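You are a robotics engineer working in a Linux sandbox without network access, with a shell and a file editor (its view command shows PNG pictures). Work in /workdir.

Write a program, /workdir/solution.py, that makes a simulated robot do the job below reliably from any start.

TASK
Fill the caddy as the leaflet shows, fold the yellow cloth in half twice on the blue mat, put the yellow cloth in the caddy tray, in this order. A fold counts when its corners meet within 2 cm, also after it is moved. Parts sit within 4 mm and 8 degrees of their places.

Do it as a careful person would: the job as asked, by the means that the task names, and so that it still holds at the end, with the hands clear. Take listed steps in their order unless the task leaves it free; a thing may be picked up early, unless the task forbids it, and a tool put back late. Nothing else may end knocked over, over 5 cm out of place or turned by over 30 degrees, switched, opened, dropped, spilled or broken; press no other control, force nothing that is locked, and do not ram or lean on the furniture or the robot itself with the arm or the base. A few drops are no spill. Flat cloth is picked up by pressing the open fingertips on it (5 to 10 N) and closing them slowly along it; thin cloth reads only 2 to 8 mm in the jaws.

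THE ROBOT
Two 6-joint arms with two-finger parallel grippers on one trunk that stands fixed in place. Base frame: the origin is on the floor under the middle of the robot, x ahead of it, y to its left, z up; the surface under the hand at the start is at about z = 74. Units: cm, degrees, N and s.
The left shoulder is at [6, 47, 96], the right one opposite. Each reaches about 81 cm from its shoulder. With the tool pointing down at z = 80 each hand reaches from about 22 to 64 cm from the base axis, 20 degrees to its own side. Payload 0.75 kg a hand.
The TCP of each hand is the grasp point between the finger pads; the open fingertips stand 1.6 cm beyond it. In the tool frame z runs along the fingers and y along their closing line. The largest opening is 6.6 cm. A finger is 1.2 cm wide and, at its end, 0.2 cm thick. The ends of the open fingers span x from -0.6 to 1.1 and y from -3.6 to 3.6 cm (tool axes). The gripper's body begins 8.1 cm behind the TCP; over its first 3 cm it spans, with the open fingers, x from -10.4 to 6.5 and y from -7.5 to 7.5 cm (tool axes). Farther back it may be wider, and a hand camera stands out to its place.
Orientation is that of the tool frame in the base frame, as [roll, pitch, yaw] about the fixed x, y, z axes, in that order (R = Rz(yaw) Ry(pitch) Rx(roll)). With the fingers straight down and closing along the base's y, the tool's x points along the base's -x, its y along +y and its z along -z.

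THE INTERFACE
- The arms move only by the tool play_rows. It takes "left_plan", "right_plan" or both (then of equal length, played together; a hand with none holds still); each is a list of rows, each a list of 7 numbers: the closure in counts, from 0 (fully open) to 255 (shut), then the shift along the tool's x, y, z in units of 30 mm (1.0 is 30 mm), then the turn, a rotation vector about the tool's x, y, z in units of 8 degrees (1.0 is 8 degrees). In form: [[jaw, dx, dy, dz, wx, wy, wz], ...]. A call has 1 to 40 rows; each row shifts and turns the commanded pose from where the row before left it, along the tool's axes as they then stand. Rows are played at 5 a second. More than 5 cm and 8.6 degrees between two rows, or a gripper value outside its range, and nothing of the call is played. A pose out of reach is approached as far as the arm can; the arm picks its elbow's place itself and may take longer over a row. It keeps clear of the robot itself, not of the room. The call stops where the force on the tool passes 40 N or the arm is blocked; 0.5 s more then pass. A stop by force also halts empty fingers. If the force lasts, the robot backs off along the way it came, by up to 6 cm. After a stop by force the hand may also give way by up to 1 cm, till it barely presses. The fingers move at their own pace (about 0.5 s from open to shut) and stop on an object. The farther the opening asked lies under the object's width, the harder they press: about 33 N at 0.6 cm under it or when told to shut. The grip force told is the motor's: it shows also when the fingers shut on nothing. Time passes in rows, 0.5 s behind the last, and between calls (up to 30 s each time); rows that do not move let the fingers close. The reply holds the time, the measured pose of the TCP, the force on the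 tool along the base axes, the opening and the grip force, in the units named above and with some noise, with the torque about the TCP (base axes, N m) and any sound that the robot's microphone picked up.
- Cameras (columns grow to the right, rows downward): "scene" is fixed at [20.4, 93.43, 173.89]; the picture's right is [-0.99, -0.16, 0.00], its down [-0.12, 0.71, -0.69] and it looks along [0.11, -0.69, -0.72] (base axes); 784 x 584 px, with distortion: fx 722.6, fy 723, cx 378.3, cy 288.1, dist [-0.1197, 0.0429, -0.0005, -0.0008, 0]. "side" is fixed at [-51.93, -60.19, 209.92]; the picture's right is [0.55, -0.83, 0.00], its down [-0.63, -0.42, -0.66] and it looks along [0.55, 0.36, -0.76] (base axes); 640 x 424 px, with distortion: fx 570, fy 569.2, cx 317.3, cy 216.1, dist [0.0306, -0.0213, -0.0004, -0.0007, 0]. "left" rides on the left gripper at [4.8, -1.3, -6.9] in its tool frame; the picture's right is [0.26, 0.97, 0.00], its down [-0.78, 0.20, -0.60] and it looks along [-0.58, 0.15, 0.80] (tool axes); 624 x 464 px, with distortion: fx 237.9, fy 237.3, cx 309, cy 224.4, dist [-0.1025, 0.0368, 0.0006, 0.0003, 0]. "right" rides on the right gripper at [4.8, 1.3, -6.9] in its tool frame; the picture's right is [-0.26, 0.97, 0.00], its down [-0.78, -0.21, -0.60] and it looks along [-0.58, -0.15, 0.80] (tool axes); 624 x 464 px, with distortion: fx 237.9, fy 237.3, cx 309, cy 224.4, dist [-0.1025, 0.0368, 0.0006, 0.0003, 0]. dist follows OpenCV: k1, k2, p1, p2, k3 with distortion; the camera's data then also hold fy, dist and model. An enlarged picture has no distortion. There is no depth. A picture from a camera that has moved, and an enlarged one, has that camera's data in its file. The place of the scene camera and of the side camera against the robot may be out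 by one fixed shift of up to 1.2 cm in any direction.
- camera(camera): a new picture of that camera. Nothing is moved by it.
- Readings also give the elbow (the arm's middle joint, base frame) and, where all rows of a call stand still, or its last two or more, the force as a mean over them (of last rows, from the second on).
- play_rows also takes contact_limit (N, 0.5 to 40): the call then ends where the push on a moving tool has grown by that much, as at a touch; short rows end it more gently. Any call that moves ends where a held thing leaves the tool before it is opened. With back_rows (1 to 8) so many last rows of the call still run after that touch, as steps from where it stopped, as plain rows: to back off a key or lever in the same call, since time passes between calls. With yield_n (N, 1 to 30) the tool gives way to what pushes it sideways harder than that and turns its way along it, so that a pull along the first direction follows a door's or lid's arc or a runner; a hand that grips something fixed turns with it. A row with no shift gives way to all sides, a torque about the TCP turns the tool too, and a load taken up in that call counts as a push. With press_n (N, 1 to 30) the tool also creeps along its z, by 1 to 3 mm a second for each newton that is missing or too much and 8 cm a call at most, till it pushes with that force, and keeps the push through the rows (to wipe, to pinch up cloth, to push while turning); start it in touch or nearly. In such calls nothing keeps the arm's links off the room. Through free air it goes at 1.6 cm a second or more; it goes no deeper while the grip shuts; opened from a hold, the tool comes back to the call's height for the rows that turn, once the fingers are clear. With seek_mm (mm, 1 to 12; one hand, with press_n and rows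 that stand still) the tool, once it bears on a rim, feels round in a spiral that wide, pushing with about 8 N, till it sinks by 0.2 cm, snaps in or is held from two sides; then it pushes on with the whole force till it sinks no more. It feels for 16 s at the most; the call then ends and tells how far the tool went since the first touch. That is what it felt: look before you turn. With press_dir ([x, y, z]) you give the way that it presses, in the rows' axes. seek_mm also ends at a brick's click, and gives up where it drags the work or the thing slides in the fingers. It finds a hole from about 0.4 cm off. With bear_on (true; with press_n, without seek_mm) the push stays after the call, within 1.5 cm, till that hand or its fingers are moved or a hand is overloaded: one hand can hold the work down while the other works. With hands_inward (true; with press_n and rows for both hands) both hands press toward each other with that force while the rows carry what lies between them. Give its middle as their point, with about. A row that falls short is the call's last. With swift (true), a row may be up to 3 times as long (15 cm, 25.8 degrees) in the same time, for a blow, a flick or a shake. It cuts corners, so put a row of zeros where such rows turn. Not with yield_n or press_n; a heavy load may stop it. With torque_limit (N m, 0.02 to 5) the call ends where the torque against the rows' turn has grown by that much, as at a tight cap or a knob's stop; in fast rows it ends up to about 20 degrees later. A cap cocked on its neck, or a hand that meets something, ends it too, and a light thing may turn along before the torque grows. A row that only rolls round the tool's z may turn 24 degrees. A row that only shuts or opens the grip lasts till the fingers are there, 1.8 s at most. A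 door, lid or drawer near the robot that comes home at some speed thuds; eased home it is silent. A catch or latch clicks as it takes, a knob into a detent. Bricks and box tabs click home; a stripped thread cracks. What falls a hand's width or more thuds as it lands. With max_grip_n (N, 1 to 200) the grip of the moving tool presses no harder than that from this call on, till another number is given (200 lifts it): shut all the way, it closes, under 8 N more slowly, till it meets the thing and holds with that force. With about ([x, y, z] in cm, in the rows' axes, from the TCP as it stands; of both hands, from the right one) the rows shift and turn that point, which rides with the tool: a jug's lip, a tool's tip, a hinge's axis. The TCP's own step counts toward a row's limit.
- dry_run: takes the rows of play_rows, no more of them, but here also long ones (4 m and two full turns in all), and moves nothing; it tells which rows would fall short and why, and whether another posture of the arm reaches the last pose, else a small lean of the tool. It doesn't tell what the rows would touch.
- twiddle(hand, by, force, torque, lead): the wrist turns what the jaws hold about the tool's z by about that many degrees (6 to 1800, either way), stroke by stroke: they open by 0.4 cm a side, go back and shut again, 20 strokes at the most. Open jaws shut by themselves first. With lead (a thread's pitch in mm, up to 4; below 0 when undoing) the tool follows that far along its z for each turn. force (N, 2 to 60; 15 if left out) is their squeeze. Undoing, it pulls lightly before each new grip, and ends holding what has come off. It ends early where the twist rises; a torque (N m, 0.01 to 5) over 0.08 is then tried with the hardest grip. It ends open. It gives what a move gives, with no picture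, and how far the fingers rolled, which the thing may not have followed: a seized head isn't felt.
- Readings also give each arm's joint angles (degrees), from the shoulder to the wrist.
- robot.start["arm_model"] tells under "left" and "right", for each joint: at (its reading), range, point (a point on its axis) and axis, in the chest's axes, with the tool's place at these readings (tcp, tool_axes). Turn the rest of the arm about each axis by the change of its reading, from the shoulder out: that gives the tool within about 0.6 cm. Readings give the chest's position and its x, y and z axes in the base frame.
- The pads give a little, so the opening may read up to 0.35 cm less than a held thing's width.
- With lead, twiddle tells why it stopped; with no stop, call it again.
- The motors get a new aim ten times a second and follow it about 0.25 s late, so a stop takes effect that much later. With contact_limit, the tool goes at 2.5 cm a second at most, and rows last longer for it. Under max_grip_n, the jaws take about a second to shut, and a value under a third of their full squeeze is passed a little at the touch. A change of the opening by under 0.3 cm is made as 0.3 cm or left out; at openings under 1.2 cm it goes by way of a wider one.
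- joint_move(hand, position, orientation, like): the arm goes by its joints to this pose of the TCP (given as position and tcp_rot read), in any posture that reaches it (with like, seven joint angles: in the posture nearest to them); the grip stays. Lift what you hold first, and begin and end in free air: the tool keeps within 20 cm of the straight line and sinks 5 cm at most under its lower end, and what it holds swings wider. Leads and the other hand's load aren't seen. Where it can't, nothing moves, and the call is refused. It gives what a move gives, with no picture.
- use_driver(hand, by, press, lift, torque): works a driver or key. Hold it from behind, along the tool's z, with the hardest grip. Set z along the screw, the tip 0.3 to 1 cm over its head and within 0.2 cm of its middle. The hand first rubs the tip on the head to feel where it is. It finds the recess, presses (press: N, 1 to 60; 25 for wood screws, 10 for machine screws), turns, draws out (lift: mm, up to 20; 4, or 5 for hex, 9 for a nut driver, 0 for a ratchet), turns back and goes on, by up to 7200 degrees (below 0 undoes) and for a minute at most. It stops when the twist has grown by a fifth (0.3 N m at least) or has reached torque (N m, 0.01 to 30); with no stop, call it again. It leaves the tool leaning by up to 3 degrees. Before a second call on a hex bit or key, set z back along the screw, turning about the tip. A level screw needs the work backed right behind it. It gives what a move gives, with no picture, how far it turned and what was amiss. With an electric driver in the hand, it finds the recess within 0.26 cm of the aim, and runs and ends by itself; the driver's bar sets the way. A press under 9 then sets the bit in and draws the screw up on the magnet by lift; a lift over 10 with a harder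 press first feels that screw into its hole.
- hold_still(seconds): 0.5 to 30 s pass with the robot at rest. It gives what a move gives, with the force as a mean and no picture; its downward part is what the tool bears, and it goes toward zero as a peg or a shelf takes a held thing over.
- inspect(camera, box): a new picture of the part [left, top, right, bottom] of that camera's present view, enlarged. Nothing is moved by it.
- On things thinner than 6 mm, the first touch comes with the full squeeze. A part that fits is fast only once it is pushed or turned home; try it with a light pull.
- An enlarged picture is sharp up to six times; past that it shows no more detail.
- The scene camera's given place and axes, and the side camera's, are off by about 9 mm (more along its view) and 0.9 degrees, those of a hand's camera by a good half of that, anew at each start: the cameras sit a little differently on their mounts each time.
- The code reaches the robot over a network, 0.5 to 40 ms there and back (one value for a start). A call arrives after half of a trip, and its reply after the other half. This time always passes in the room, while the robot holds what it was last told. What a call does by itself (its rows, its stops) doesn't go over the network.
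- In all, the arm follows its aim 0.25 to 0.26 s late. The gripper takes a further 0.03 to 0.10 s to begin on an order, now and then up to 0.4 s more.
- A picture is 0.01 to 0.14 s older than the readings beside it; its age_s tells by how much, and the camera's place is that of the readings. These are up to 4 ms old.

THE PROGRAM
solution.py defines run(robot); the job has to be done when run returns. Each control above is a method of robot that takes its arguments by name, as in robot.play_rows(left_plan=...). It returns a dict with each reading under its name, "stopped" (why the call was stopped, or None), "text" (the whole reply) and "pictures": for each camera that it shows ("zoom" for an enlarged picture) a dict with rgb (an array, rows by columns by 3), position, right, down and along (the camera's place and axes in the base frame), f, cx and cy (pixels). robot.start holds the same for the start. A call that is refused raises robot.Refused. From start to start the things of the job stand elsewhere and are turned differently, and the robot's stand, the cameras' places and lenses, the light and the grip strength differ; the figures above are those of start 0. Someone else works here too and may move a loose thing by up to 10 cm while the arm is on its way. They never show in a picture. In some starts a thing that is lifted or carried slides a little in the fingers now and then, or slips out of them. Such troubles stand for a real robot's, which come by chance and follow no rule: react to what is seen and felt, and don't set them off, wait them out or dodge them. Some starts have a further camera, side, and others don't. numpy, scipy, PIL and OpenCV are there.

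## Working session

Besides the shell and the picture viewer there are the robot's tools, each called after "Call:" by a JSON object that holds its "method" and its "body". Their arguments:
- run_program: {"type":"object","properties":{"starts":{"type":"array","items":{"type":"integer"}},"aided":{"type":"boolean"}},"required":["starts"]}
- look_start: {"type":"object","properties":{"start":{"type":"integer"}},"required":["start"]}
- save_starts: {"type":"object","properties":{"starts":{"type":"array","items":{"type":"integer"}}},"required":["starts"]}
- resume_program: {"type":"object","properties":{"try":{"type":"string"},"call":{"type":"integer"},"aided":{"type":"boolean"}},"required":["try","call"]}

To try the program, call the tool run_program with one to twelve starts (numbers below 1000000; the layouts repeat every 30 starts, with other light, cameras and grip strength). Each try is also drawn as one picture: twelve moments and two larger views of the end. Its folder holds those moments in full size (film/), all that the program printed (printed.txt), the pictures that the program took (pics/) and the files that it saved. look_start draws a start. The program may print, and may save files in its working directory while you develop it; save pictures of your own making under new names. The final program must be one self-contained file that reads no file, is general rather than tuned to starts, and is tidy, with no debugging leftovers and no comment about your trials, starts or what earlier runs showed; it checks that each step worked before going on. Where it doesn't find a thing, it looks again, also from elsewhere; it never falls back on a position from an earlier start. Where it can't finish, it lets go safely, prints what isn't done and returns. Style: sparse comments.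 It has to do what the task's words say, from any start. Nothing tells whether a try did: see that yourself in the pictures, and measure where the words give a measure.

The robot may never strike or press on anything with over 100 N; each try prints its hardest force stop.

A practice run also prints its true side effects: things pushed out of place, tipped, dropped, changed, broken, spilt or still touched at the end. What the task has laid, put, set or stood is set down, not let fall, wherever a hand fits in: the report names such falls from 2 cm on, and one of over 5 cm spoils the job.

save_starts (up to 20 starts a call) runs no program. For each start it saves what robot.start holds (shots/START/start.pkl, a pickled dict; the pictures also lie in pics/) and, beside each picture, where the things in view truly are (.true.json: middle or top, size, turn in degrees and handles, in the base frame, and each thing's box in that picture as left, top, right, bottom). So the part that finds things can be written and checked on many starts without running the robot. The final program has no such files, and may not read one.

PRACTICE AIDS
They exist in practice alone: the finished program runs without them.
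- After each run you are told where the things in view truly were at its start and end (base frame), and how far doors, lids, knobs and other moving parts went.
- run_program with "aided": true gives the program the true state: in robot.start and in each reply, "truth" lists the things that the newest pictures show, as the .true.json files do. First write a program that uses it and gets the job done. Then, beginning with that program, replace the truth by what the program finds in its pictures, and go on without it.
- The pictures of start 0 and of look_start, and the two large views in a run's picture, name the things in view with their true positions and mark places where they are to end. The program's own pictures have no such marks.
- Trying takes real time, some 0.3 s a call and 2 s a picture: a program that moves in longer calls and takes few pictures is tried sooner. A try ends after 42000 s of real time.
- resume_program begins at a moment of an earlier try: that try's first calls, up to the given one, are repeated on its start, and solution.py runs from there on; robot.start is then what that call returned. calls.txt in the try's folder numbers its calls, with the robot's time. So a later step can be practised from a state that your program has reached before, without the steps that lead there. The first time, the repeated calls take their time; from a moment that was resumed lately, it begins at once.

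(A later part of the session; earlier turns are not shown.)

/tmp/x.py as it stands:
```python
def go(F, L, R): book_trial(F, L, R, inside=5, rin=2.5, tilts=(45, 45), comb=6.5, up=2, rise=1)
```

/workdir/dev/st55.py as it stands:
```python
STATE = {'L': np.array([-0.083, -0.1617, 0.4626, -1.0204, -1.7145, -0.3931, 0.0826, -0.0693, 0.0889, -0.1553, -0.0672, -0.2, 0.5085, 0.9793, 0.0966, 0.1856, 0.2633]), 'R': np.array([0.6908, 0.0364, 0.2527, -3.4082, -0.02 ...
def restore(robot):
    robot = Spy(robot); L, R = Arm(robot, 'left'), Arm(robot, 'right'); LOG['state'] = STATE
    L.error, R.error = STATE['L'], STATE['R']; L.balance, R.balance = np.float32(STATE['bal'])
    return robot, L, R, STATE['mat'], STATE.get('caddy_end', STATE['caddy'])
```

```bash
cd /workdir && sed -n 300,560p src/p7_fold.py
```

```text
        touch(tools, 1.3, 3)
        count = int(norm(ends - starts).max() / 0.8) + 1
        press({arm: stroke(arm, way, 1.3, count) for arm, way in zip(arms, ends - starts)}, 3)
        mark('pulled', None, ways=ends - starts, force=np.array([arm.force for arm in arms]))  # dev
        follow({arm: [shifted(arm.pose, z=z) for z in (2, 5)] for arm in arms})

    def smooth(self, tip, way):
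        """One fingertip holds the cloth while the other strokes its corner out and presses it."""
        options = []
        for arm in (self.left, self.right):
            with suppress(Trouble):
                cost, tool = self.pinches(arm, tip - 2 * way, bearing(way) + np.array([90, -90]))[0]
                options.append((cost + 3 * (arm is self.right), arm, tool))
        if options:
            _, arm, tool = min(options, key=first)
            side = np.sign(pose_frame(tool)[:2, 1] @ way)
            way = side * unit(pose_frame(tool)[:2, 1])
            tools = {arm: shifted(tool, -2.6 * way)}
            self.approach(tools)
            touch(tools, 1.3, 4)
            press({arm: rocking(arm, slope(arm) - 3 * side) + stroke(arm, 2.6 * way, arm.OPEN, 6)
                   + rocking(arm, 4.5 * side)}, 4)
            arm.move(shifted(arm.pose, z=4))
            self.stand_by()

    def turn_over(self, outline):
        """Scoop up the near corners and spread the cloth anew. What was tucked under then lies on top."""
        aims = {}
        for arm, tip, turn in ((self.right, outline.tips[0], 45), (self.left, outline.tips[3], -45)):
            aims[arm] = tip + P['scoop'] * heading(outline.yaw + turn), [outline.yaw + 3 * turn, outline.yaw - turn][:1]
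        tools = self.pinch_pair(aims)
        self.approach(tools)
        for arm, tool in tools.items():
            tip = Patch([look(arm)], tool).farthest(heading(outline.yaw + 135 * arm.side), aims[arm][0], 5)
            moved = tip - outline.tips[0 if arm is self.right else 3]
            mark('hover', None, moved=moved)  # dev
            pinch({arm: shifted(tool, moved * (arm is self.left))}, (5, 6.6))
        self.spread()

    def pass_crease(self, outline, ends, way):
        """The left hand pinches the middle line's right end and passes it on. Gives its pose for the other end."""
        left, right, across = self.left, self.right, heading(way)
        spot = ends[0] + P['inside'] * across
        options = ((shift, tilted(at_height(spot - (2.6 + shift) * across, MAT_TOP + 3.7), way, tilt))
                   for shift in range(12) for tilt in range(40, 61, 5))
        shift, grip = next(((s, t) for s, t in options if right.reaches(t, 59)), (None, None))
        if grip is None:
            raise Trouble("the right hand does not reach the cloth")
        tools = {left: self.reaching(left, [spot], [way - 180])}
        self.approach(tools)
        pinch(tools, [P['open1']])
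        offer = tilted(at_height(spot - shift * across, MAT_TOP + 5), way - 180, 35)
        sweep({left: [shifted(tools[left], z=5), offer]}, 1.5)
        grip[:3] += left.pose[:3] - offer[:3]
        right.opening = 5
        right.swing(shifted(grip, -9 * across, 10))
        sweep({right: [shifted(grip, -3 * across, 4), grip]}, 1.5)
        right.settle(grip, 0.25, 3, height=0.3)
        mark('astride', right)  # dev
        mark('hung')  # dev
        right.jaws(0, rows=4)
        mark('passed', right, gap=[10 * right.gap, 10 * left.gap], shift=shift, tilt=norm(grip[3:5]))  # dev
        check_hold(right)
        left.jaws(2.5)
        sweep({left: [backed(left.pose, 8)], right: [self.clear(right, shifted(grip, z=-2), 0.8)]}, 2)
        edge = Patch([self.peer(left, ends[1] - shift * across, 26, -90)], ends[1])
        far, near = (edge.corner(corner - outline.corners.mean(0)).point for corner in outline.corners[2:])
        rim = edge.rim[np.abs(norm(edge.rim - far) - norm(edge.rim - near)) < 0.4]
        end = rim[(rim @ across).argmax()]
        mark('edge', None, corners=np.array([far, near]), end=end)  # dev
        way = bearing(fingertips(right)[:2] - end)
        return self.reaching(left, [end + 3 * heading(way)], [way])

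    def first_fold(self, outline):
        """Lift the cloth by both ends of its middle line, so that its halves hang together, and lay them down."""
        arms = right, left = self.right, self.left
        ends = (outline.corners[[0, 3]] + outline.corners[[1, 2]]) / 2
        way = bearing(ends[1] - ends[0])
        try:
            tools = self.both_reaching(([ends[0] + 3 * heading(way)], [way]), ([ends[1] - 3 * heading(way)], [way - 180]))
            if P['pass']: raise Trouble()  # dev
        except Trouble:
            tools = {left: self.pass_crease(outline, ends, way)}
        self.approach(tools)
        pinch(tools, [P['open1']])
        sweep({arm: [shifted(arm.pose, z=MAT_TOP + 15 - fingertips(arm)[2])] for arm in arms}, 2)
        span = max(norm(fingertips(left) - fingertips(right)), CLOTH - 7)
        leans = [norm(arm.pose[3:5]) for arm in arms]
        mark('hung1', left, span=span, leans=leans)  # dev
        self.straighten(span, 7.5, leans=leans)
        mark('combed1', None)  # dev
        self.carry(span, (-7, 16), (-4, 13), (2, 10), (9, 4.5), (13, 2), (16, 1.5), step=3, leans=leans)
        check_hold(left, right)
        release(left, right, way=3 * self.ahead)

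    def crease_grasp(self, crease, yaw):
        """Roll and tilt with which the right hand can slip a finger under the crease, or None."""
        hand = hand_points(3.4)
        for roll, tilt in ((42, 12), (42, 22), (36, 12), (36, 22), (42, 32), (36, 32), (30, 32), (30, 40)):
            tools = [scooping(crease + x * heading(yaw + 90), 0, yaw, roll, tilt) for x in (-1.5, 1.6)]
            if all(self.right.reaches(t, 59.5) for t in tools) and self.table.room(self.right, tools[0], hand) > 0.5:
                return roll, tilt
        return None

    def choose_lay(self, yaw):
        """Where on the mat the second crease is to lie, so that both hands get there."""
        spots = grid(self.table.mat, 20, 1.0).reshape(-1, 2)
        outline = placed(np.array([0, 0, yaw]), [(x, y) for x in (-7.4, 7.4) for y in (-1, 15)])
        off_mat = outside(self.table.mat, MAT_SIZE, spots[:, None] + outline).max(1)
        wrist = spots + 21.6 * np.sin(np.radians(P['roll'])) * heading(yaw - 90)
        reach = norm(spots - self.right.shoulder[:2])
        cost = (np.maximum(off_mat + 3.5, 0) ** 2 + np.maximum(norm(wrist - self.left.shoulder[:2]) - 58, 0) ** 2
                + np.maximum(reach - 71, 0) ** 2 + 0.1 * reach
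                + 0.1 * np.maximum(10 - outside(self.table.caddy, CADDY_SIZE, spots), 0) ** 2)
        for spot in spots[cost.argsort()[:200]]:
            if all(self.crease_grasp(spot + x * heading(yaw + 90), yaw) for x in (-1, 1)):
                return spot
        raise Trouble("no place on the mat suits both hands")

    def second_fold(self):
        """Lift the strip by its middle, so that its halves hang together, and lay them down sideways."""
        left = self.left
        strip = self.find_cloth(self.at(8, 15), 30).outline(self.yaw)
        mark('strip', None, sides=strip.sides, lack=norm(strip.tips - strip.corners), corners=strip.corners)  # dev
        for end, turn in zip(strip.corners[[0, 3]], (0, -45)):  # dev
            self.close_up(end, self.yaw + turn)  # dev
            mark('close1', None, end=end)  # dev
        if np.abs(strip.sides - [CLOTH / 2, CLOTH] * 2).max() > 2.5:
            raise Trouble("the first fold is not even")
        ends = (strip.corners[[0, 1]] + strip.corners[[3, 2]]) / 2
        yaw = bearing(strip.corners[2] - strip.corners[1]) - 90
        across = heading(yaw + 90)
        tool = rolled(at_height(ends[0] + P['along'] * (ends[1] - ends[0]), MAT_TOP + 0.2), yaw)
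        crease = self.choose_lay(yaw)
        self.approach({left: tool})
        pinch({left: tool}, [P['open2']] * 2, P['force2'])
        if left.gap < 0.2:
            raise Trouble("the pinch missed the strip's lower layer")

        def stop(y, z, roll=0):
            return rolled(at_height(crease + (y + 2.5) * across, MAT_TOP + z), yaw, roll)

        sweep({left: [shifted(tool, z=15)]}, 2)
        mark('draped', left)  # dev
        sweep({left: [rolled([STAND_FRONT, 15, STAND_TOP] + distance * rot([0, elevation, 0]) @ [-1, 0, 0], 83)
                      for distance, elevation in bending(P['hang2'])]})
        mark('combed2', left)  # dev
        sweep({left: [stop(P['run'], 15), stop(P['run'], 13.2)]}, 2)
        mark('over', left)  # dev
        sweep({left: [stop(9, P['skim']), stop(5, 7, P['roll'] / 5), stop(1.5, 3.3, P['roll'] * 0.7), stop(0, P['low'], P['roll'])]}, P['speed'])
        mark('down', left, crease=crease)  # dev
        check_hold(left)
        left.jaws(1.6)
        left.move(shifted(left.pose, -P['push'] * across, 3), shifted(left.pose, -P['push'] * across, 6), step=1.5)
        return crease + 7 * across, yaw

    def store(self, near, yaw):
        """Take the folded cloth by its second crease and draw it low over the wall into the tray."""
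        right, caddy = self.right, self.table.caddy
        square = Patch([self.peer(self.left, near, 26)], near, MAT_TOP + 0.7)
        outline = square.outline(yaw)
        yaw = outline.yaw
        ahead, across = heading(yaw), heading(yaw + 90)
        band = square.points[np.abs((square.points - square.middle) @ ahead) < 1]
        crease = square.middle + ((band - square.middle) @ across).min() * across
        lean = self.crease_grasp(crease, yaw)
        mark('square', None, yaw=yaw, sides=outline.sides, area=square.area, crease=crease, lean=lean)  # dev
        self.close_up(square.farthest(across - ahead), yaw - 45)  # dev
        mark('close2', None)  # dev
        if np.abs(outline.sides - CLOTH / 2).max() > 3:
            raise Trouble("the second fold is not even")
        if lean is None:
            raise Trouble("the right hand does not reach the folded cloth")
        park(self.left)
        right.opening = 3.4

        def low(y, z):
            return scooping(crease + y * across, z, yaw, *lean)

        right.swing(low(-3, 12))
        sweep({right: [low(-1.5, 1.2)]})
        right.settle(low(-1.5, 0.15), 0.3, 3, height=0.12)
        sweep({right: [low(P['deep'], 0)]}, 1)
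        mark('under', right, tool=low(P['deep'], 0))  # dev
        rows = []
        for right.opening in np.linspace(3.4, 0, 5)[1:]:
            rows.append(right.row((0, -0.07, 0, 0, 0, 0)))
        right.play(rows + [right.row()] * 2)
        sweep({right: [shifted(right.pose, z=2)]}, 1)
        mark('taken', right)  # dev
        check_hold(right)

        def over(u, z):
            return rolled(placed(caddy, [u, -3.3, TABLE + z]), caddy[2] + 90, *lean)

        sweep({right: [over(-15, 4.5), over(-8, 4), over(0, 2.7), over(5.5, 1.8)]}, 1.5)
        mark('in', right)  # dev
        check_hold(right)
        right.jaws(1.6)
        right.move(shifted(right.pose, 3 * heading(caddy[2]), 3), shifted(right.pose, 4 * heading(caddy[2]), 12), step=1.5)
        square = Patch([self.peer(right, placed(caddy, [0, -3]), 26)], caddy, FLOOR + 0.7)
        mark('stored', None)  # dev
        self.stand_by()
        self.close_up(square.farthest(heading(caddy[2] + 225)), caddy[2] + 45)
        mark('close3', None)  # dev

    def take_back(self):
        """Lift the cloth out of the tray and lay it on the mat."""
        right, tray = self.right, placed(self.table.caddy, [0, -3])
        park(self.left)
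        patch = Patch([self.peer(right, tray, 26)], tray, FLOOR + 0.7)
        spot = placed(self.table.caddy, np.clip(local(self.table.caddy, patch.middle) - 4, (-6, -8), (6, 0)))
        tool = shifted(self.pinches(right, spot, [bearing(right.outward(spot))])[0][1], z=0.7)
        sweep({right: [shifted(tool, z=10)]}, 4, wait=0)
        pinch({right: tool}, (3.4, 4.5, 6))
        sweep({right: [dangling(right, at_height(placed(self.table.caddy, [u, -7]), TABLE + z), tool[5])
                       for u, z in ((-7, 12), (-14, 22))]})

    def measure(self, tag):
        """The cloth as it lies, and its outline if it is about open."""
        patch = self.find_cloth(self.at(13, 14)[:2])
        outline = patch.outline(self.yaw)
        mark(tag, None, sides=outline.sides, lack=norm(outline.tips - outline.corners), area=patch.area / 8.7, corners=outline.corners)  # dev
        about_open = (patch.area > 0.62 * CLOTH ** 2 and norm(outline.tips - outline.corners).max() < 8
                      and np.abs(outline.sides - CLOTH).max() < 9)
        return patch, outline if about_open else None

    def lay_flat(self):
        """Gives the outline of the cloth once it lies quite flat on the bench."""
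        patch, outline = self.measure('found')
        if not outline:
            self.take_rim(patch)
            self.lay_triangle(self.take_diagonal() - 1)
            self.open_triangle()
            self.spread()
            outline = self.measure('spread')[1]
        for count in range(3):
            if outline:
                self.stretch(outline)
                outline = self.measure('stretched')[1]
            if outline:
                for corner, tip in zip(outline.corners, outline.tips):
                    if norm(corner - tip) > P['lack']:
                        self.smooth(tip, unit(corner - outline.corners.mean(0)))
                outline = self.measure('smoothed')[1]
            if not outline:
                break
            if norm(outline.tips - outline.corners).max() < P['flat'] and np.abs(outline.sides - CLOTH).max() < 1.3:
                return outline
            self.turn_over(outline)
            outline = self.measure('turned')[1]
        raise Trouble("the cloth does not lie flat")

    def fold_and_store(self):
        self.first_fold(self.lay_flat())
        self.store(*self.second_fold())
```

```bash
cd /workdir; cat dev/hook.py dev/rs.py dev/cy.py dev/ex.py dev/y1.py
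```

```text
import pickle, time
np.set_printoptions(precision=2, suppress=True, linewidth=200)
LOG = dict(views=[], ev=[]); T0 = time.time(); TRUTH = {}; LAST = {}; NCALL = [0]; NOW = [0]
def note_(*a):
    with open('log.txt', 'a') as f: print('[%d %.0f %.0f]' % (NCALL[0], NOW[0], time.time() - T0), *a, file=f)
def dump(): pickle.dump(LOG, open('log.pkl', 'wb'))
class Spy:
    def __init__(s, robot):
        s.r = robot; s.start = robot.start; s.Refused = robot.Refused; s.take(robot.start)
        LOG['start'] = {k: v for k, v in robot.start.items() if k != 'pictures'}
    def take(s, r):
        LAST.update({a: b for a, b in r.items() if a.startswith(('left_', 'right_'))})
        NOW[0] = r.get('time', NOW[0]) or 0
        for t in r.get('truth') or []: TRUTH[t['name']] = dict(t, at=NCALL[0])
    def __getattr__(s, k):
        def f(**kw):
            r = getattr(s.r, k)(**kw); NCALL[0] += 1; s.take(r)
            if r.get('stopped'): note_('STOP', k, r['stopped'])
            for name, pic in (r.get('pictures') or {}).items():
                LOG['views'].append(dict(call=NCALL[0], cam=kw.get('camera'), pic={a: b for a, b in pic.items() if a != 'rgb'},
                    reply=dict(LAST, truth=r.get('truth'))))
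            return r
        return f
def shot(robot, tag, cam='scene'):
    robot.camera(camera=cam); t = TRUTH['yellow cloth']; LOG['views'][-1]['tag'] = tag
    note_('SHOT', tag, t['at'] == NCALL[0], t['own_corners'], t['lies_open'], t['top_z'], {k: v for k, v in t.items() if k not in ('name', 'centre', 'corners', 'top_z', 'own_corners', 'lies_open', 'box', 'at')})
ROBOT = []; LOG['marks'] = []; CYCLE = [0]; P = {}
def mark(tag, arm=None, **kw):
    if arm is not None: look(arm)
    t = TRUTH.get('yellow cloth') or {}
    if arm is not None and t and t['at'] != NCALL[0] or tag in SHOTS: ROBOT[0].camera(camera='scene'); t = TRUTH.get('yellow cloth') or {}
    LOG['views'][-1]['tag'] = '%d %s' % (CYCLE[0], tag)
    LOG['marks'].append(dict(kw, tag=tag, cycle=CYCLE[0], call=NCALL[0], t=NOW[0], view=len(LOG['views']) - 1, P=dict(P), arm=arm and arm.name,
        c=np.array(t.get('own_corners', np.zeros((4, 3)))), open=t.get('lies_open'), top=t.get('top_z'), fresh=t.get('at') == NCALL[0],
        **{a.name: dict(tool=a.tool, gap=float(a.gap), force=a.force) for a in ROBOT[1:]}))
    note_('MARK', tag, *['%.2f' % a.gap for a in ROBOT[1:]], kw)
SHOTS = set()
def where(item):
    t = TRUTH.get(item.name) or {}
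    return np.r_[t.get('centre', [0, 0, 0]), t.get('tilt', 0)]
import traceback
def setup(robot):
    robot, L, R, mat, caddy = restore(robot); ROBOT[:] = robot, L, R
    T = Table.__new__(Table); T.left, T.right, T.mat, T.caddy, T.places = L, R, mat, caddy, {}
    T.places = {i: T.well(i) for i in ITEMS}
    for a in (L, R): a.opening = 0.0 if a.gap < 1 else float(a.gap)
    return Folding(T), L, R
def run(robot):
    try: go(*setup(robot))
    except Trouble as e: print(e)
    except Exception: print(traceback.format_exc()[-500:])
    finally: dump(); print('t', NOW[0], round(time.time() - T0))
import traceback
SHOTS = {'hung', 'hung2', 'over', 'combed', 'combed1', 'fail'}
LIMIT = 4200
CHOICES = dict(apex=[2], ridge=[-135], force2=[8, 15], scoop=[1.0], open1=[4.5], open2=[6.6], along=[.5], hang2=[6.5, 4.5], lack=[.5], flat=[.9], run=[19], skim=[10.3], roll=[22, 40], low=[1.8], speed=[3], push=[3], deep=[1.4],
    over=[.3, .7], inside=[5.5])
CHOICES['pass'] = [0, 0, 0, 1]
def cycles(F):
    rng = np.random.default_rng(); LOG['state']['bench'] = F.bench; t0 = time.time(); quick = 0
    while time.time() - t0 < LIMIT and quick < 4:
        CYCLE[0] += 1; t1 = NOW[0]
        P.update({k: v[rng.integers(len(v))] for k, v in CHOICES.items()})
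        try:
            F.fold_and_store(); F.take_back()
        except Trouble as e: mark('fail', None, why=str(e))
        except Exception: mark('fail', None, why=traceback.format_exc()[-400:])
        try: F.put_down()
        except Exception as e: mark('fail', None, why='putdown ' + repr(e))
        for a in (F.left, F.right): a.untangle()
        quick = quick + 1 if NOW[0] - t1 < 40 else 0; dump()
def go(F, L, R): cycles(F)
def wedge(arm, xy, z, way, roll, opening):
    side = 1 if heading(way - 90) @ arm.outward(xy) > 0 else -1
    lower = rolled(at_height(xy, MAT_TOP + 0.15 + z), way - 90 * side, roll * side)
    return np.r_[(pose_frame(lower) @ [0, side * opening / 2, 0, 1])[:3], lower[3:]]
def slide(arm, way, force, step=0.4):
    n = int(norm(way) / step) + 1
    return arm.press([arm.row(np.r_[at_height(way, 0) @ arm.tool[:3, :3] / 3 / n, 0, 0, 0])] * n + [arm.row()], force)
def corners(): return np.array(TRUTH['yellow cloth']['own_corners'])
def zoom(tag, arm, point=None, **kw):
    magnify(look(arm), fingertips(arm) if point is None else point, 7); t = TRUTH['yellow cloth']; mark(tag, None, **kw)
def stylus(arm, points, spin, least=0):
    out = arm.outward(np.mean(points, 0)); spin = bearing(out) + wrap(spin - bearing(out), 180)
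    for tilt in sorted(range(-30, 52, 3), key=lambda t: abs(t - least)):
        tools = [backed(pose(p, MAT_TOP + 0.5 * np.sin(np.radians(abs(tilt))), spin, tilt * out), TIP) for p in points]
        if all(arm.reaches(t, 57.5 + abs(tilt) / 22) for t in tools): return tools
    raise Trouble('no reach')
def pin(arm, point, force=15):
    arm.opening = 1.0; t = stylus(arm, [point], bearing(arm.outward(point)), 30)[0]
    arm.swing(shifted(t, z=10)); sweep({arm: [shifted(t, z=1)]}); arm.settle(shifted(t, z=.6), .3, 2, height=.4)
    arm.press([arm.row()] * 6, force, bear_on=True)
def wipe(arm, a, b, force=3, opening=1.0, step=0.8, turn=0):
    arm.opening = opening; t = stylus(arm, [a, b], bearing(arm.outward(b)) + turn)[0]
    sweep({arm: [raised(arm.pose, 82), shifted(t, z=5), shifted(t, z=.8)]}, 4); arm.press([arm.row()] * 4, force)
    r = slide(arm, b - a, force, step); f = arm.force
    arm.move(shifted(arm.pose, z=4)); return f
def top_mark(F, tag, near, d=38, **kw):
    F.peer(F.left, near, d, -20); mark(tag, None, o=100 * TRUTH['yellow cloth']['lies_open'], tz=TRUTH['yellow cloth']['top_z'], **kw)
def frame_of():
    c = corners()[:, :2]; near = c[c[:, 0].argsort()[:2]]; near = near[near[:, 1].argsort()]
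    return np.r_[near[0], bearing(near[1] - near[0]) - 90]
def thumb(F, arm, tip, out, depth=5.0, roll=3, force=4):
    _, t = F.pinches(arm, tip - depth * out, [bearing(out) + 90, bearing(out) - 90])[0]
    arm.opening = 1.3; sweep({arm: [raised(arm.pose, 82), shifted(t, z=5), shifted(t, z=1)]}, 4); arm.settle(shifted(t, z=.5), .3, 2, height=.4)
    arm.press([arm.row()] * 4, force); y = arm.tool[:3, 1]; s = np.sign(y[:2] @ out); way = unit(s * y[:2])
    rows = [arm.row((0, 0, 0, -(np.degrees(arm.tool[2, 1] / arm.tool[2, 2]) + s * roll) / 8, 0, 0))]
    step = np.r_[at_height(way * 2.65, 0) @ arm.tool[:3, :3] / 3 / 6, 0, 0, 0]
    for arm.opening in np.linspace(1.3, 6.6, 7)[1:]: rows.append(arm.row(step))
    arm.press(rows + [arm.row(), arm.row((0, 0, 0, s * (roll + 1.5) / 8, 0, 0)), arm.row(), arm.row()], force); mark('thumbed', arm)
    arm.move(shifted(arm.pose, z=4))
def ordered(fr):
    c = corners(); l = local(fr, c) - 14.7
    return c[[(l @ w).argmax() for w in ((-1, -1), (1, -1), (1, 1), (-1, 1))]]
def strip_order():
    c = corners(); o = c[:, 1].argsort()
    return sorted(o[:2], key=lambda k: -c[k, 2]) + sorted(o[2:], key=lambda k: c[k, 2])
def strip_frame():
    c = corners()[strip_order(), :2]; r, l = c[:2].mean(0), c[2:].mean(0)
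    return np.r_[(r + l) / 2, bearing(l - r) - 90]
import traceback
def run(robot):
    robot = Spy(robot); L, R = Arm(robot, 'left'), Arm(robot, 'right'); ROBOT[:] = robot, L, R
    rng = np.random.default_rng(); out = []
    try:
        s = survey_table(robot, L, R); table = Table(s)
        LOG['state'] = dict(L=L.error, R=R.error, mat=s.mat, caddy=s.caddy, bal=(L.balance, R.balance))
        try: Filling(table).fill()
        except Exception as e:
            print(traceback.format_exc()[-300:])
            for a in (L, R): a.jaws(6.6); a.move(raised(a.pose, 95))
        LOG['state']['caddy_end'] = table.caddy; note_('FILLED')
        cycles(Folding(table))
    except Exception: print(traceback.format_exc()[-600:])
    finally: dump(); print('t', NOW[0], round(time.time() - T0))
```

```bash
cd /workdir && sed -i '/^for a in (L, R)}, 1.5)$/d' dev/bk.py && dev/mk.sh dev/st55.py dev/rs.py dev/cy.py dev/ex.py dev/bk.py /tmp/x.py && echo ok; cat dev/ed.py dev/tg.py dev/ms.py dev/vw.py dev/off.py
```

```text
ok
def ed(f,*pairs):
    f='/workdir/'+f; s=open(f).read()
    for a,b in zip(pairs[::2],pairs[1::2]):
        if isinstance(a,tuple):
            i=s.index(a[0]); j=s.index(a[1],i) if a[1] else len(s); s=s[:i]+b+s[j:]
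        else:
            assert s.count(a)==1,(s.count(a),a); s=s.replace(a,b)
    open(f,'w').write(s)
import sys
exec(open('/workdir/dev/off.py').read())
# tg.py RUNGLOB tags cols [cycles] [full]: crops round the cloth for tagged views
import re
def crop(im,w):
    h=cv2.cvtColor(cv2.GaussianBlur(im,(0,0),1.5),cv2.COLOR_BGR2HSV)
    m=cv2.morphologyEx(cv2.inRange(h,(20,165,50),(30,255,255)),cv2.MORPH_OPEN,disc(2)); n,lab,st,_=cv2.connectedComponentsWithStats(cv2.dilate(m,disc(8)))
    x,y,bw,bh=st[1+st[1:,4].argmax(),:4] if n>1 and 'full' not in sys.argv else (0,0,im.shape[1],im.shape[0]); b=[x,y,x+bw,y+bh]; r=max(bw,bh,90)*(.5 if 'full' in sys.argv else .56); k=w/2/r
    return cv2.warpAffine(cv2.GaussianBlur(im,(0,0),max(.3,.4/k)),np.array([[k,0,w/2-k*(b[0]+b[2])/2],[0,k,w/2-k*(b[1]+b[3])/2]]),(w,w),flags=cv2.INTER_CUBIC)
cols=int(sys.argv[3]); w=min(1200//cols,400); ims=[]; tags=[]
for run in sorted(glob.glob('/workdir/runs/'+sys.argv[1]+('' if '_' in sys.argv[1] else '*'))):
    D=load(run.split('/')[-1])
    for m in D['marks']:
        if re.fullmatch(sys.argv[2],m['tag']) and (len(sys.argv)<5 or sys.argv[4] in ('all','full') or str(m['cycle']) in sys.argv[4].split(',') or '%s.%d'%(run.split('start')[-1],m['cycle']) in sys.argv[4].split(',')):
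            ims.append(crop(marked(D,m["view"]),w)); tags.append('%s.%d %s'%(run.split('start')[-1],m['cycle'],m['tag']))
mont(ims[:48],'/workdir/view/a.png',cols,1,tags); print(len(ims))
import sys,re
exec(open('/workdir/dev/off.py').read())
np.set_printoptions(precision=1)
def tips(m,a): return (m[a]['tool']@[0,0,1.6,1])[:3]
def fmt(v): return re.sub(r'\s+',' ',str(np.round(v,1).tolist() if not isinstance(v,(str,type(None))) else v)).replace(', ',',')
STD=('tag','cycle','call','t','view','P','arm','c','open','top','fresh','left','right')
if __name__=='__main__':
  for run in sorted(glob.glob('/workdir/runs/'+sys.argv[1]+('' if '_' in sys.argv[1] else '*'))):
    for m in pickle.load(open(run+'/log.pkl','rb'))['marks']:
        if re.fullmatch(sys.argv[2],m['tag']) and (len(sys.argv)<4 or str(m['cycle']) in sys.argv[3].split(',') or '%s.%d'%(run.split('start')[-1],m['cycle']) in sys.argv[3].split(',')):
            print('%s.%d'%(run.split('start')[-1],m['cycle']),m['tag'],'v%d'%m['view'],*[k+'='+fmt(v) for k,v in m.items() if k not in STD],'c',fmt(m['c']),'L',fmt(tips(m,'left')),'R',fmt(tips(m,'right')))
exec(open('/workdir/dev/off.py').read())
# vw.py RUN ids cols [mask colour]: views with true cloth corners
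D=load(sys.argv[1]+('' if '_' in sys.argv[1] else '*')); ids=[int(i) for i in sys.argv[2].split(',')]; cols=int(sys.argv[3]); ims=[]
for i in ids:
    im=cv2.imread(D['files'][i]); l=D['views'][i]
    if l['cam'] in D['arms']:
        v=D['view'](i)
        if len(sys.argv)>4: cv2.drawContours(im,cv2.findContours(np.uint8(v.mask(sys.argv[4])),cv2.RETR_LIST,cv2.CHAIN_APPROX_NONE)[0],-1,(255,0,255),1)
        if 'yellow cloth' in v.truth: dots(im,v.project(np.array(v.truth['yellow cloth']['own_corners'])),(0,0,255),3)
    w=1200//cols; ims.append(cv2.resize(im,(w,w*3//4),interpolation=cv2.INTER_AREA))
mont(ims,'/workdir/view/a.png',cols,1,[str(i) for i in ids])
import sys, glob, pickle, os
sys.path.insert(0,'/workdir/dev')
exec(''.join(open(f).read() for f in sorted(glob.glob('/workdir/src/p*.py'))))
from mont import mont
import truth as TR
np.set_printoptions(precision=2,suppress=True,linewidth=200)
class Rb: pass
def load(run, state=True):
    run = sorted(glob.glob('/workdir/runs/'+run))[-1]
    D=pickle.load(open(run+'/log.pkl','rb')); rb=Rb(); rb.start=D['start']
    arms={n:Arm(rb,n) for n in ('left','right')}
    if state and 'state' in D: arms['left'].error=D['state']['L']; arms['right'].error=D['state']['R']
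    if state and 'bal' in D.get('state',{}): arms['left'].balance,arms['right'].balance=D['state']['bal']
    fs=[f for f in sorted(glob.glob(run+'/pics/*.png'),key=lambda f:int(f.split('/')[-1].split('_')[0])) if '/000_' not in f][-len(D['views']):]
    def view(i):
        l=D['views'][i]; a=arms[l['cam']]; a.note(l['reply'])
        v=View(a,dict(l['pic'],rgb=cv2.imread(fs[i])[...,::-1].copy())); v.call=l['call']; v.truth={t['name']:t for t in l['reply'].get('truth') or []}; v.tool=a.tool; v.log=l; v.file=fs[i]
        return v
    D.update(arms=arms,view=view,n=len(D['views']),files=fs,run=run)
    return D
def bgr(v): return cv2.imread(v.file)
def dots(im,px,col=(0,0,255),r=1,k=1):
    for p in np.reshape(px,(-1,2)):
        if np.abs(p).max()<5000: cv2.circle(im,(int((p[0]*k+(k-1)/2)*16),int((p[1]*k+(k-1)/2)*16)),int(r*16),col,-1,cv2.LINE_AA,4)
def top(D,i,centre,half=22,cell=.07,z=74.35):
    l=D['views'][i]; sp=grid((0,0),half,cell); sp=np.stack([centre[0]-sp[...,1],centre[1]-sp[...,0]],-1)
    if l['cam'] in D['arms']: v=D['view'](i); cam=v.frame
    else: v=View(D['arms']['left'],dict(l['pic'],rgb=cv2.imread(D['files'][i]))); cam=v.reading
    im=np.uint8(sample(cv2.imread(D['files'][i]),v.project(at_height(sp,z),cam)))
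    for t in l['reply'].get('truth') or []:
        if t['name']=='yellow cloth':
            for n,c in enumerate(t['own_corners']):
                p=(int((centre[1]-c[1]+half)/cell),int((centre[0]-c[0]+half)/cell)); cv2.circle(im,p,2,(0,0,255),-1); cv2.putText(im,str(n),p,0,.5,(0,0,255))
    return im
def marked(D,i):
    im=cv2.imread(D['files'][i])
    if D['views'][i]['cam'] in D['arms']:
        v=D['view'](i)
        if 'yellow cloth' in v.truth: dots(im,v.project(np.array(v.truth['yellow cloth']['own_corners'])),(0,0,255),2.5)
    return im
```

Call:
{"method": "resume_program", "body": {"try": "068_start55", "call": 326, "aided": true}}

```text
start 55: the program ran to its end; ended at 584 s after 53 calls; force stops 0; side effects: none; picture: runs/078_start55/film.png
truly, at the start (base frame, cm): air duster middle [30.6, -3.7, 79.9], turned -101.0 degrees; putty pot middle [28.4, -20.5, 76.8], turned 137.0 degrees; screen spray middle [32.1, -10.4, 79.3], turned 51.0 degrees; swab tube middle [29.6, 2.0, 78.0], turned 95.0 degrees; keyboard brush middle [26.2, -9.1, 77.8], turned -59.0 degrees; yellow cloth middle [55.0, 25.1, 76.1], its own corners [[43.8, 27.1, 75.4], [48.0, 23.1, 74.3], [58.9, 15.5, 74.3], [61.8, 37.7, 74.4]], 30% lying open; blue mat top [50.3, 23.5, 74.2], turned -98.0 degrees; caddy tray top [47.4, -11.4, 74.4], turned -98.0 degrees; caddy middle [50.3, -11.8, 75.5], turned -98.0 degrees
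truly, at the end (base frame, cm): air duster middle [61.0, -6.7, 80.3], turned -157.0 degrees; putty pot middle [60.1, -11.9, 77.2], turned 99.0 degrees; screen spray middle [59.3, -16.6, 79.7], turned 106.0 degrees; swab tube middle [58.4, -20.9, 78.4], turned 101.0 degrees; keyboard brush middle [57.7, -24.6, 78.2], turned -49.0 degrees; yellow cloth middle [41.9, 11.4, 74.7], its own corners [[44.2, 3.4, 75.3], [46.0, 1.9, 74.3], [46.2, 1.3, 74.1], [47.0, 4.3, 74.9]], 29% lying open; blue mat top [50.3, 23.5, 74.2], turned -98.0 degrees; caddy tray top [46.3, -12.6, 74.4], turned -101.0 degrees; caddy middle [49.3, -13.2, 75.5], turned -101.0 degrees; leaflet middle [87.1, -4.9, 87.3], turned -100.0 degrees
truly, parts that move: white spares box right side turns from 90 (shut) to 0 (open) degrees: 0 at the start, 0 to 0 on the way, 0 at the end; white spares box right front ear turns from 90 (shut) to 0 (open) degrees: -0 at the start, -0 to -0 on the way, -0 at the end; white spares box right back ear turns from 90 (shut) to 0 (open) degrees: 0 at the start, 0 to 0 on the way, 0 at the end; white spares box right lid wing turns from 90 (shut) to 0 (open) degrees: 0 at the start, 0 to 0 on the way, 0 at the end
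span 21.8
hung    0.19 0.19 z13.0 15.0 x[-4.7,3.6,-0.9,-3.6] y[-1.5,-0.1,28.6,27.7] z[0.0,0.0,2.4,1.7] pairs 8.5 2.9 max 30.4
combed  0.19 0.19 z15.5 15.6 x[-0.3,-0.5,0.4,-2.2] y[-2.6,-1.5,27.9,27.0] z[1.4,1.7,2.4,1.7] pairs 1.1 2.8 max 30.5
strip   0.22 0.19 z1.5 1.7 x[12.4,12.7,12.2,12.6] y[-3.1,-2.1,27.5,26.7] z[0.0,0.0,0.0,0.0] pairs 1.0 0.9 max 30.6
rin 2.5
closed  0.19 0.19 z15.9 16.1 x[-0.7,-0.3,-0.2,2.3] y[-4.2,-4.7,-2.6,-1.2] z[2.2,3.3,3.3,2.1] pairs 1.3 3.1 max 4.5
over    0.19 0.19 z15.8 17.7 x[-0.0,-0.0,1.7,1.6] y[-5.3,-4.8,-2.8,-2.1] z[2.4,3.0,5.2,4.1] pairs 0.8 1.3 max 4.1
down    0.19 0.19 z2.3 4.4 x[11.4,11.0,9.0,11.7] y[-5.3,-4.9,-3.5,-2.3] z[-0.2,0.0,0.9,0.6] pairs 0.6 3.0 max 3.2
off     1.50 0.19 z13.4 4.4 x[14.3,14.0,11.9,14.6] y[-0.2,0.3,1.5,2.8] z[-0.2,0.0,1.0,0.6] pairs 0.7 2.9 max 3.1
pulled  1.50 0.19 z13.4 4.3 x[14.3,14.0,11.9,14.6] y[-0.2,0.3,1.5,2.8] z[-0.2,0.0,1.0,0.6] pairs 0.7 3.1 max 3.2
square  1.50 6.59 z21.5 16.9 x[9.6,9.3,7.3,9.9] y[31.4,32.0,33.2,34.5] z[-0.2,0.0,1.0,0.6] pairs 0.7 3.0 max 3.2
t 584.0 186
```

```bash
cd /workdir && python3 dev/tg.py 078 '(closed|over|down|off|pulled|square|close)_' 5; tail -20 runs/078_start55/calls.txt; cat runs/078_start55/log.txt | tail -20
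```

```text
9
360 560.0 s camera
361 560.1 s camera
362 560.1 s inspect
363 563.7 s play_rows
364 563.7 s camera
365 565.0 s play_rows
366 567.8 s play_rows
367 567.8 s camera
368 568.5 s play_rows
369 568.5 s camera
370 569.8 s play_rows
371 572.1 s play_rows
372 573.2 s play_rows
373 577.0 s play_rows
374 580.9 s play_rows
375 580.9 s camera
376 580.9 s camera
377 584.0 s play_rows
378 584.0 s camera
379 584.0 s inspect
[13 519 22] MARK pressed 4.42 4.48 {'aim': array([[46.2 ,  8.07],
       [49.78, 29.82]])}
[16 529 55] MARK pinched 0.19 0.19 {'opening': 4.5, 'gap': [np.float64(1.9), np.float64(1.9)]}
[18 531 61] MARK hung_ 0.19 0.19 {}
[21 539 81] MARK combed_ 0.19 0.19 {}
[23 542 91] MARK strip_ 0.19 0.22 {}
[27 548 111] MARK half_ 0.19 0.19 {}
[29 553 124] MARK closed_ 0.19 0.19 {}
[31 553 125] MARK closed_ 0.19 0.19 {}
[34 560 148] MARK over_ 0.19 0.19 {}
[36 560 149] MARK over_ 0.19 0.19 {}
[38 564 162] MARK down_ 0.19 0.19 {}
[41 568 172] MARK off_ 0.19 1.50 {}
[43 568 174] MARK pulled_ 0.19 1.50 {}
[50 581 183] MARK square_ 6.59 1.50 {}
[53 584 186] MARK close_ 6.59 1.50 {}
```

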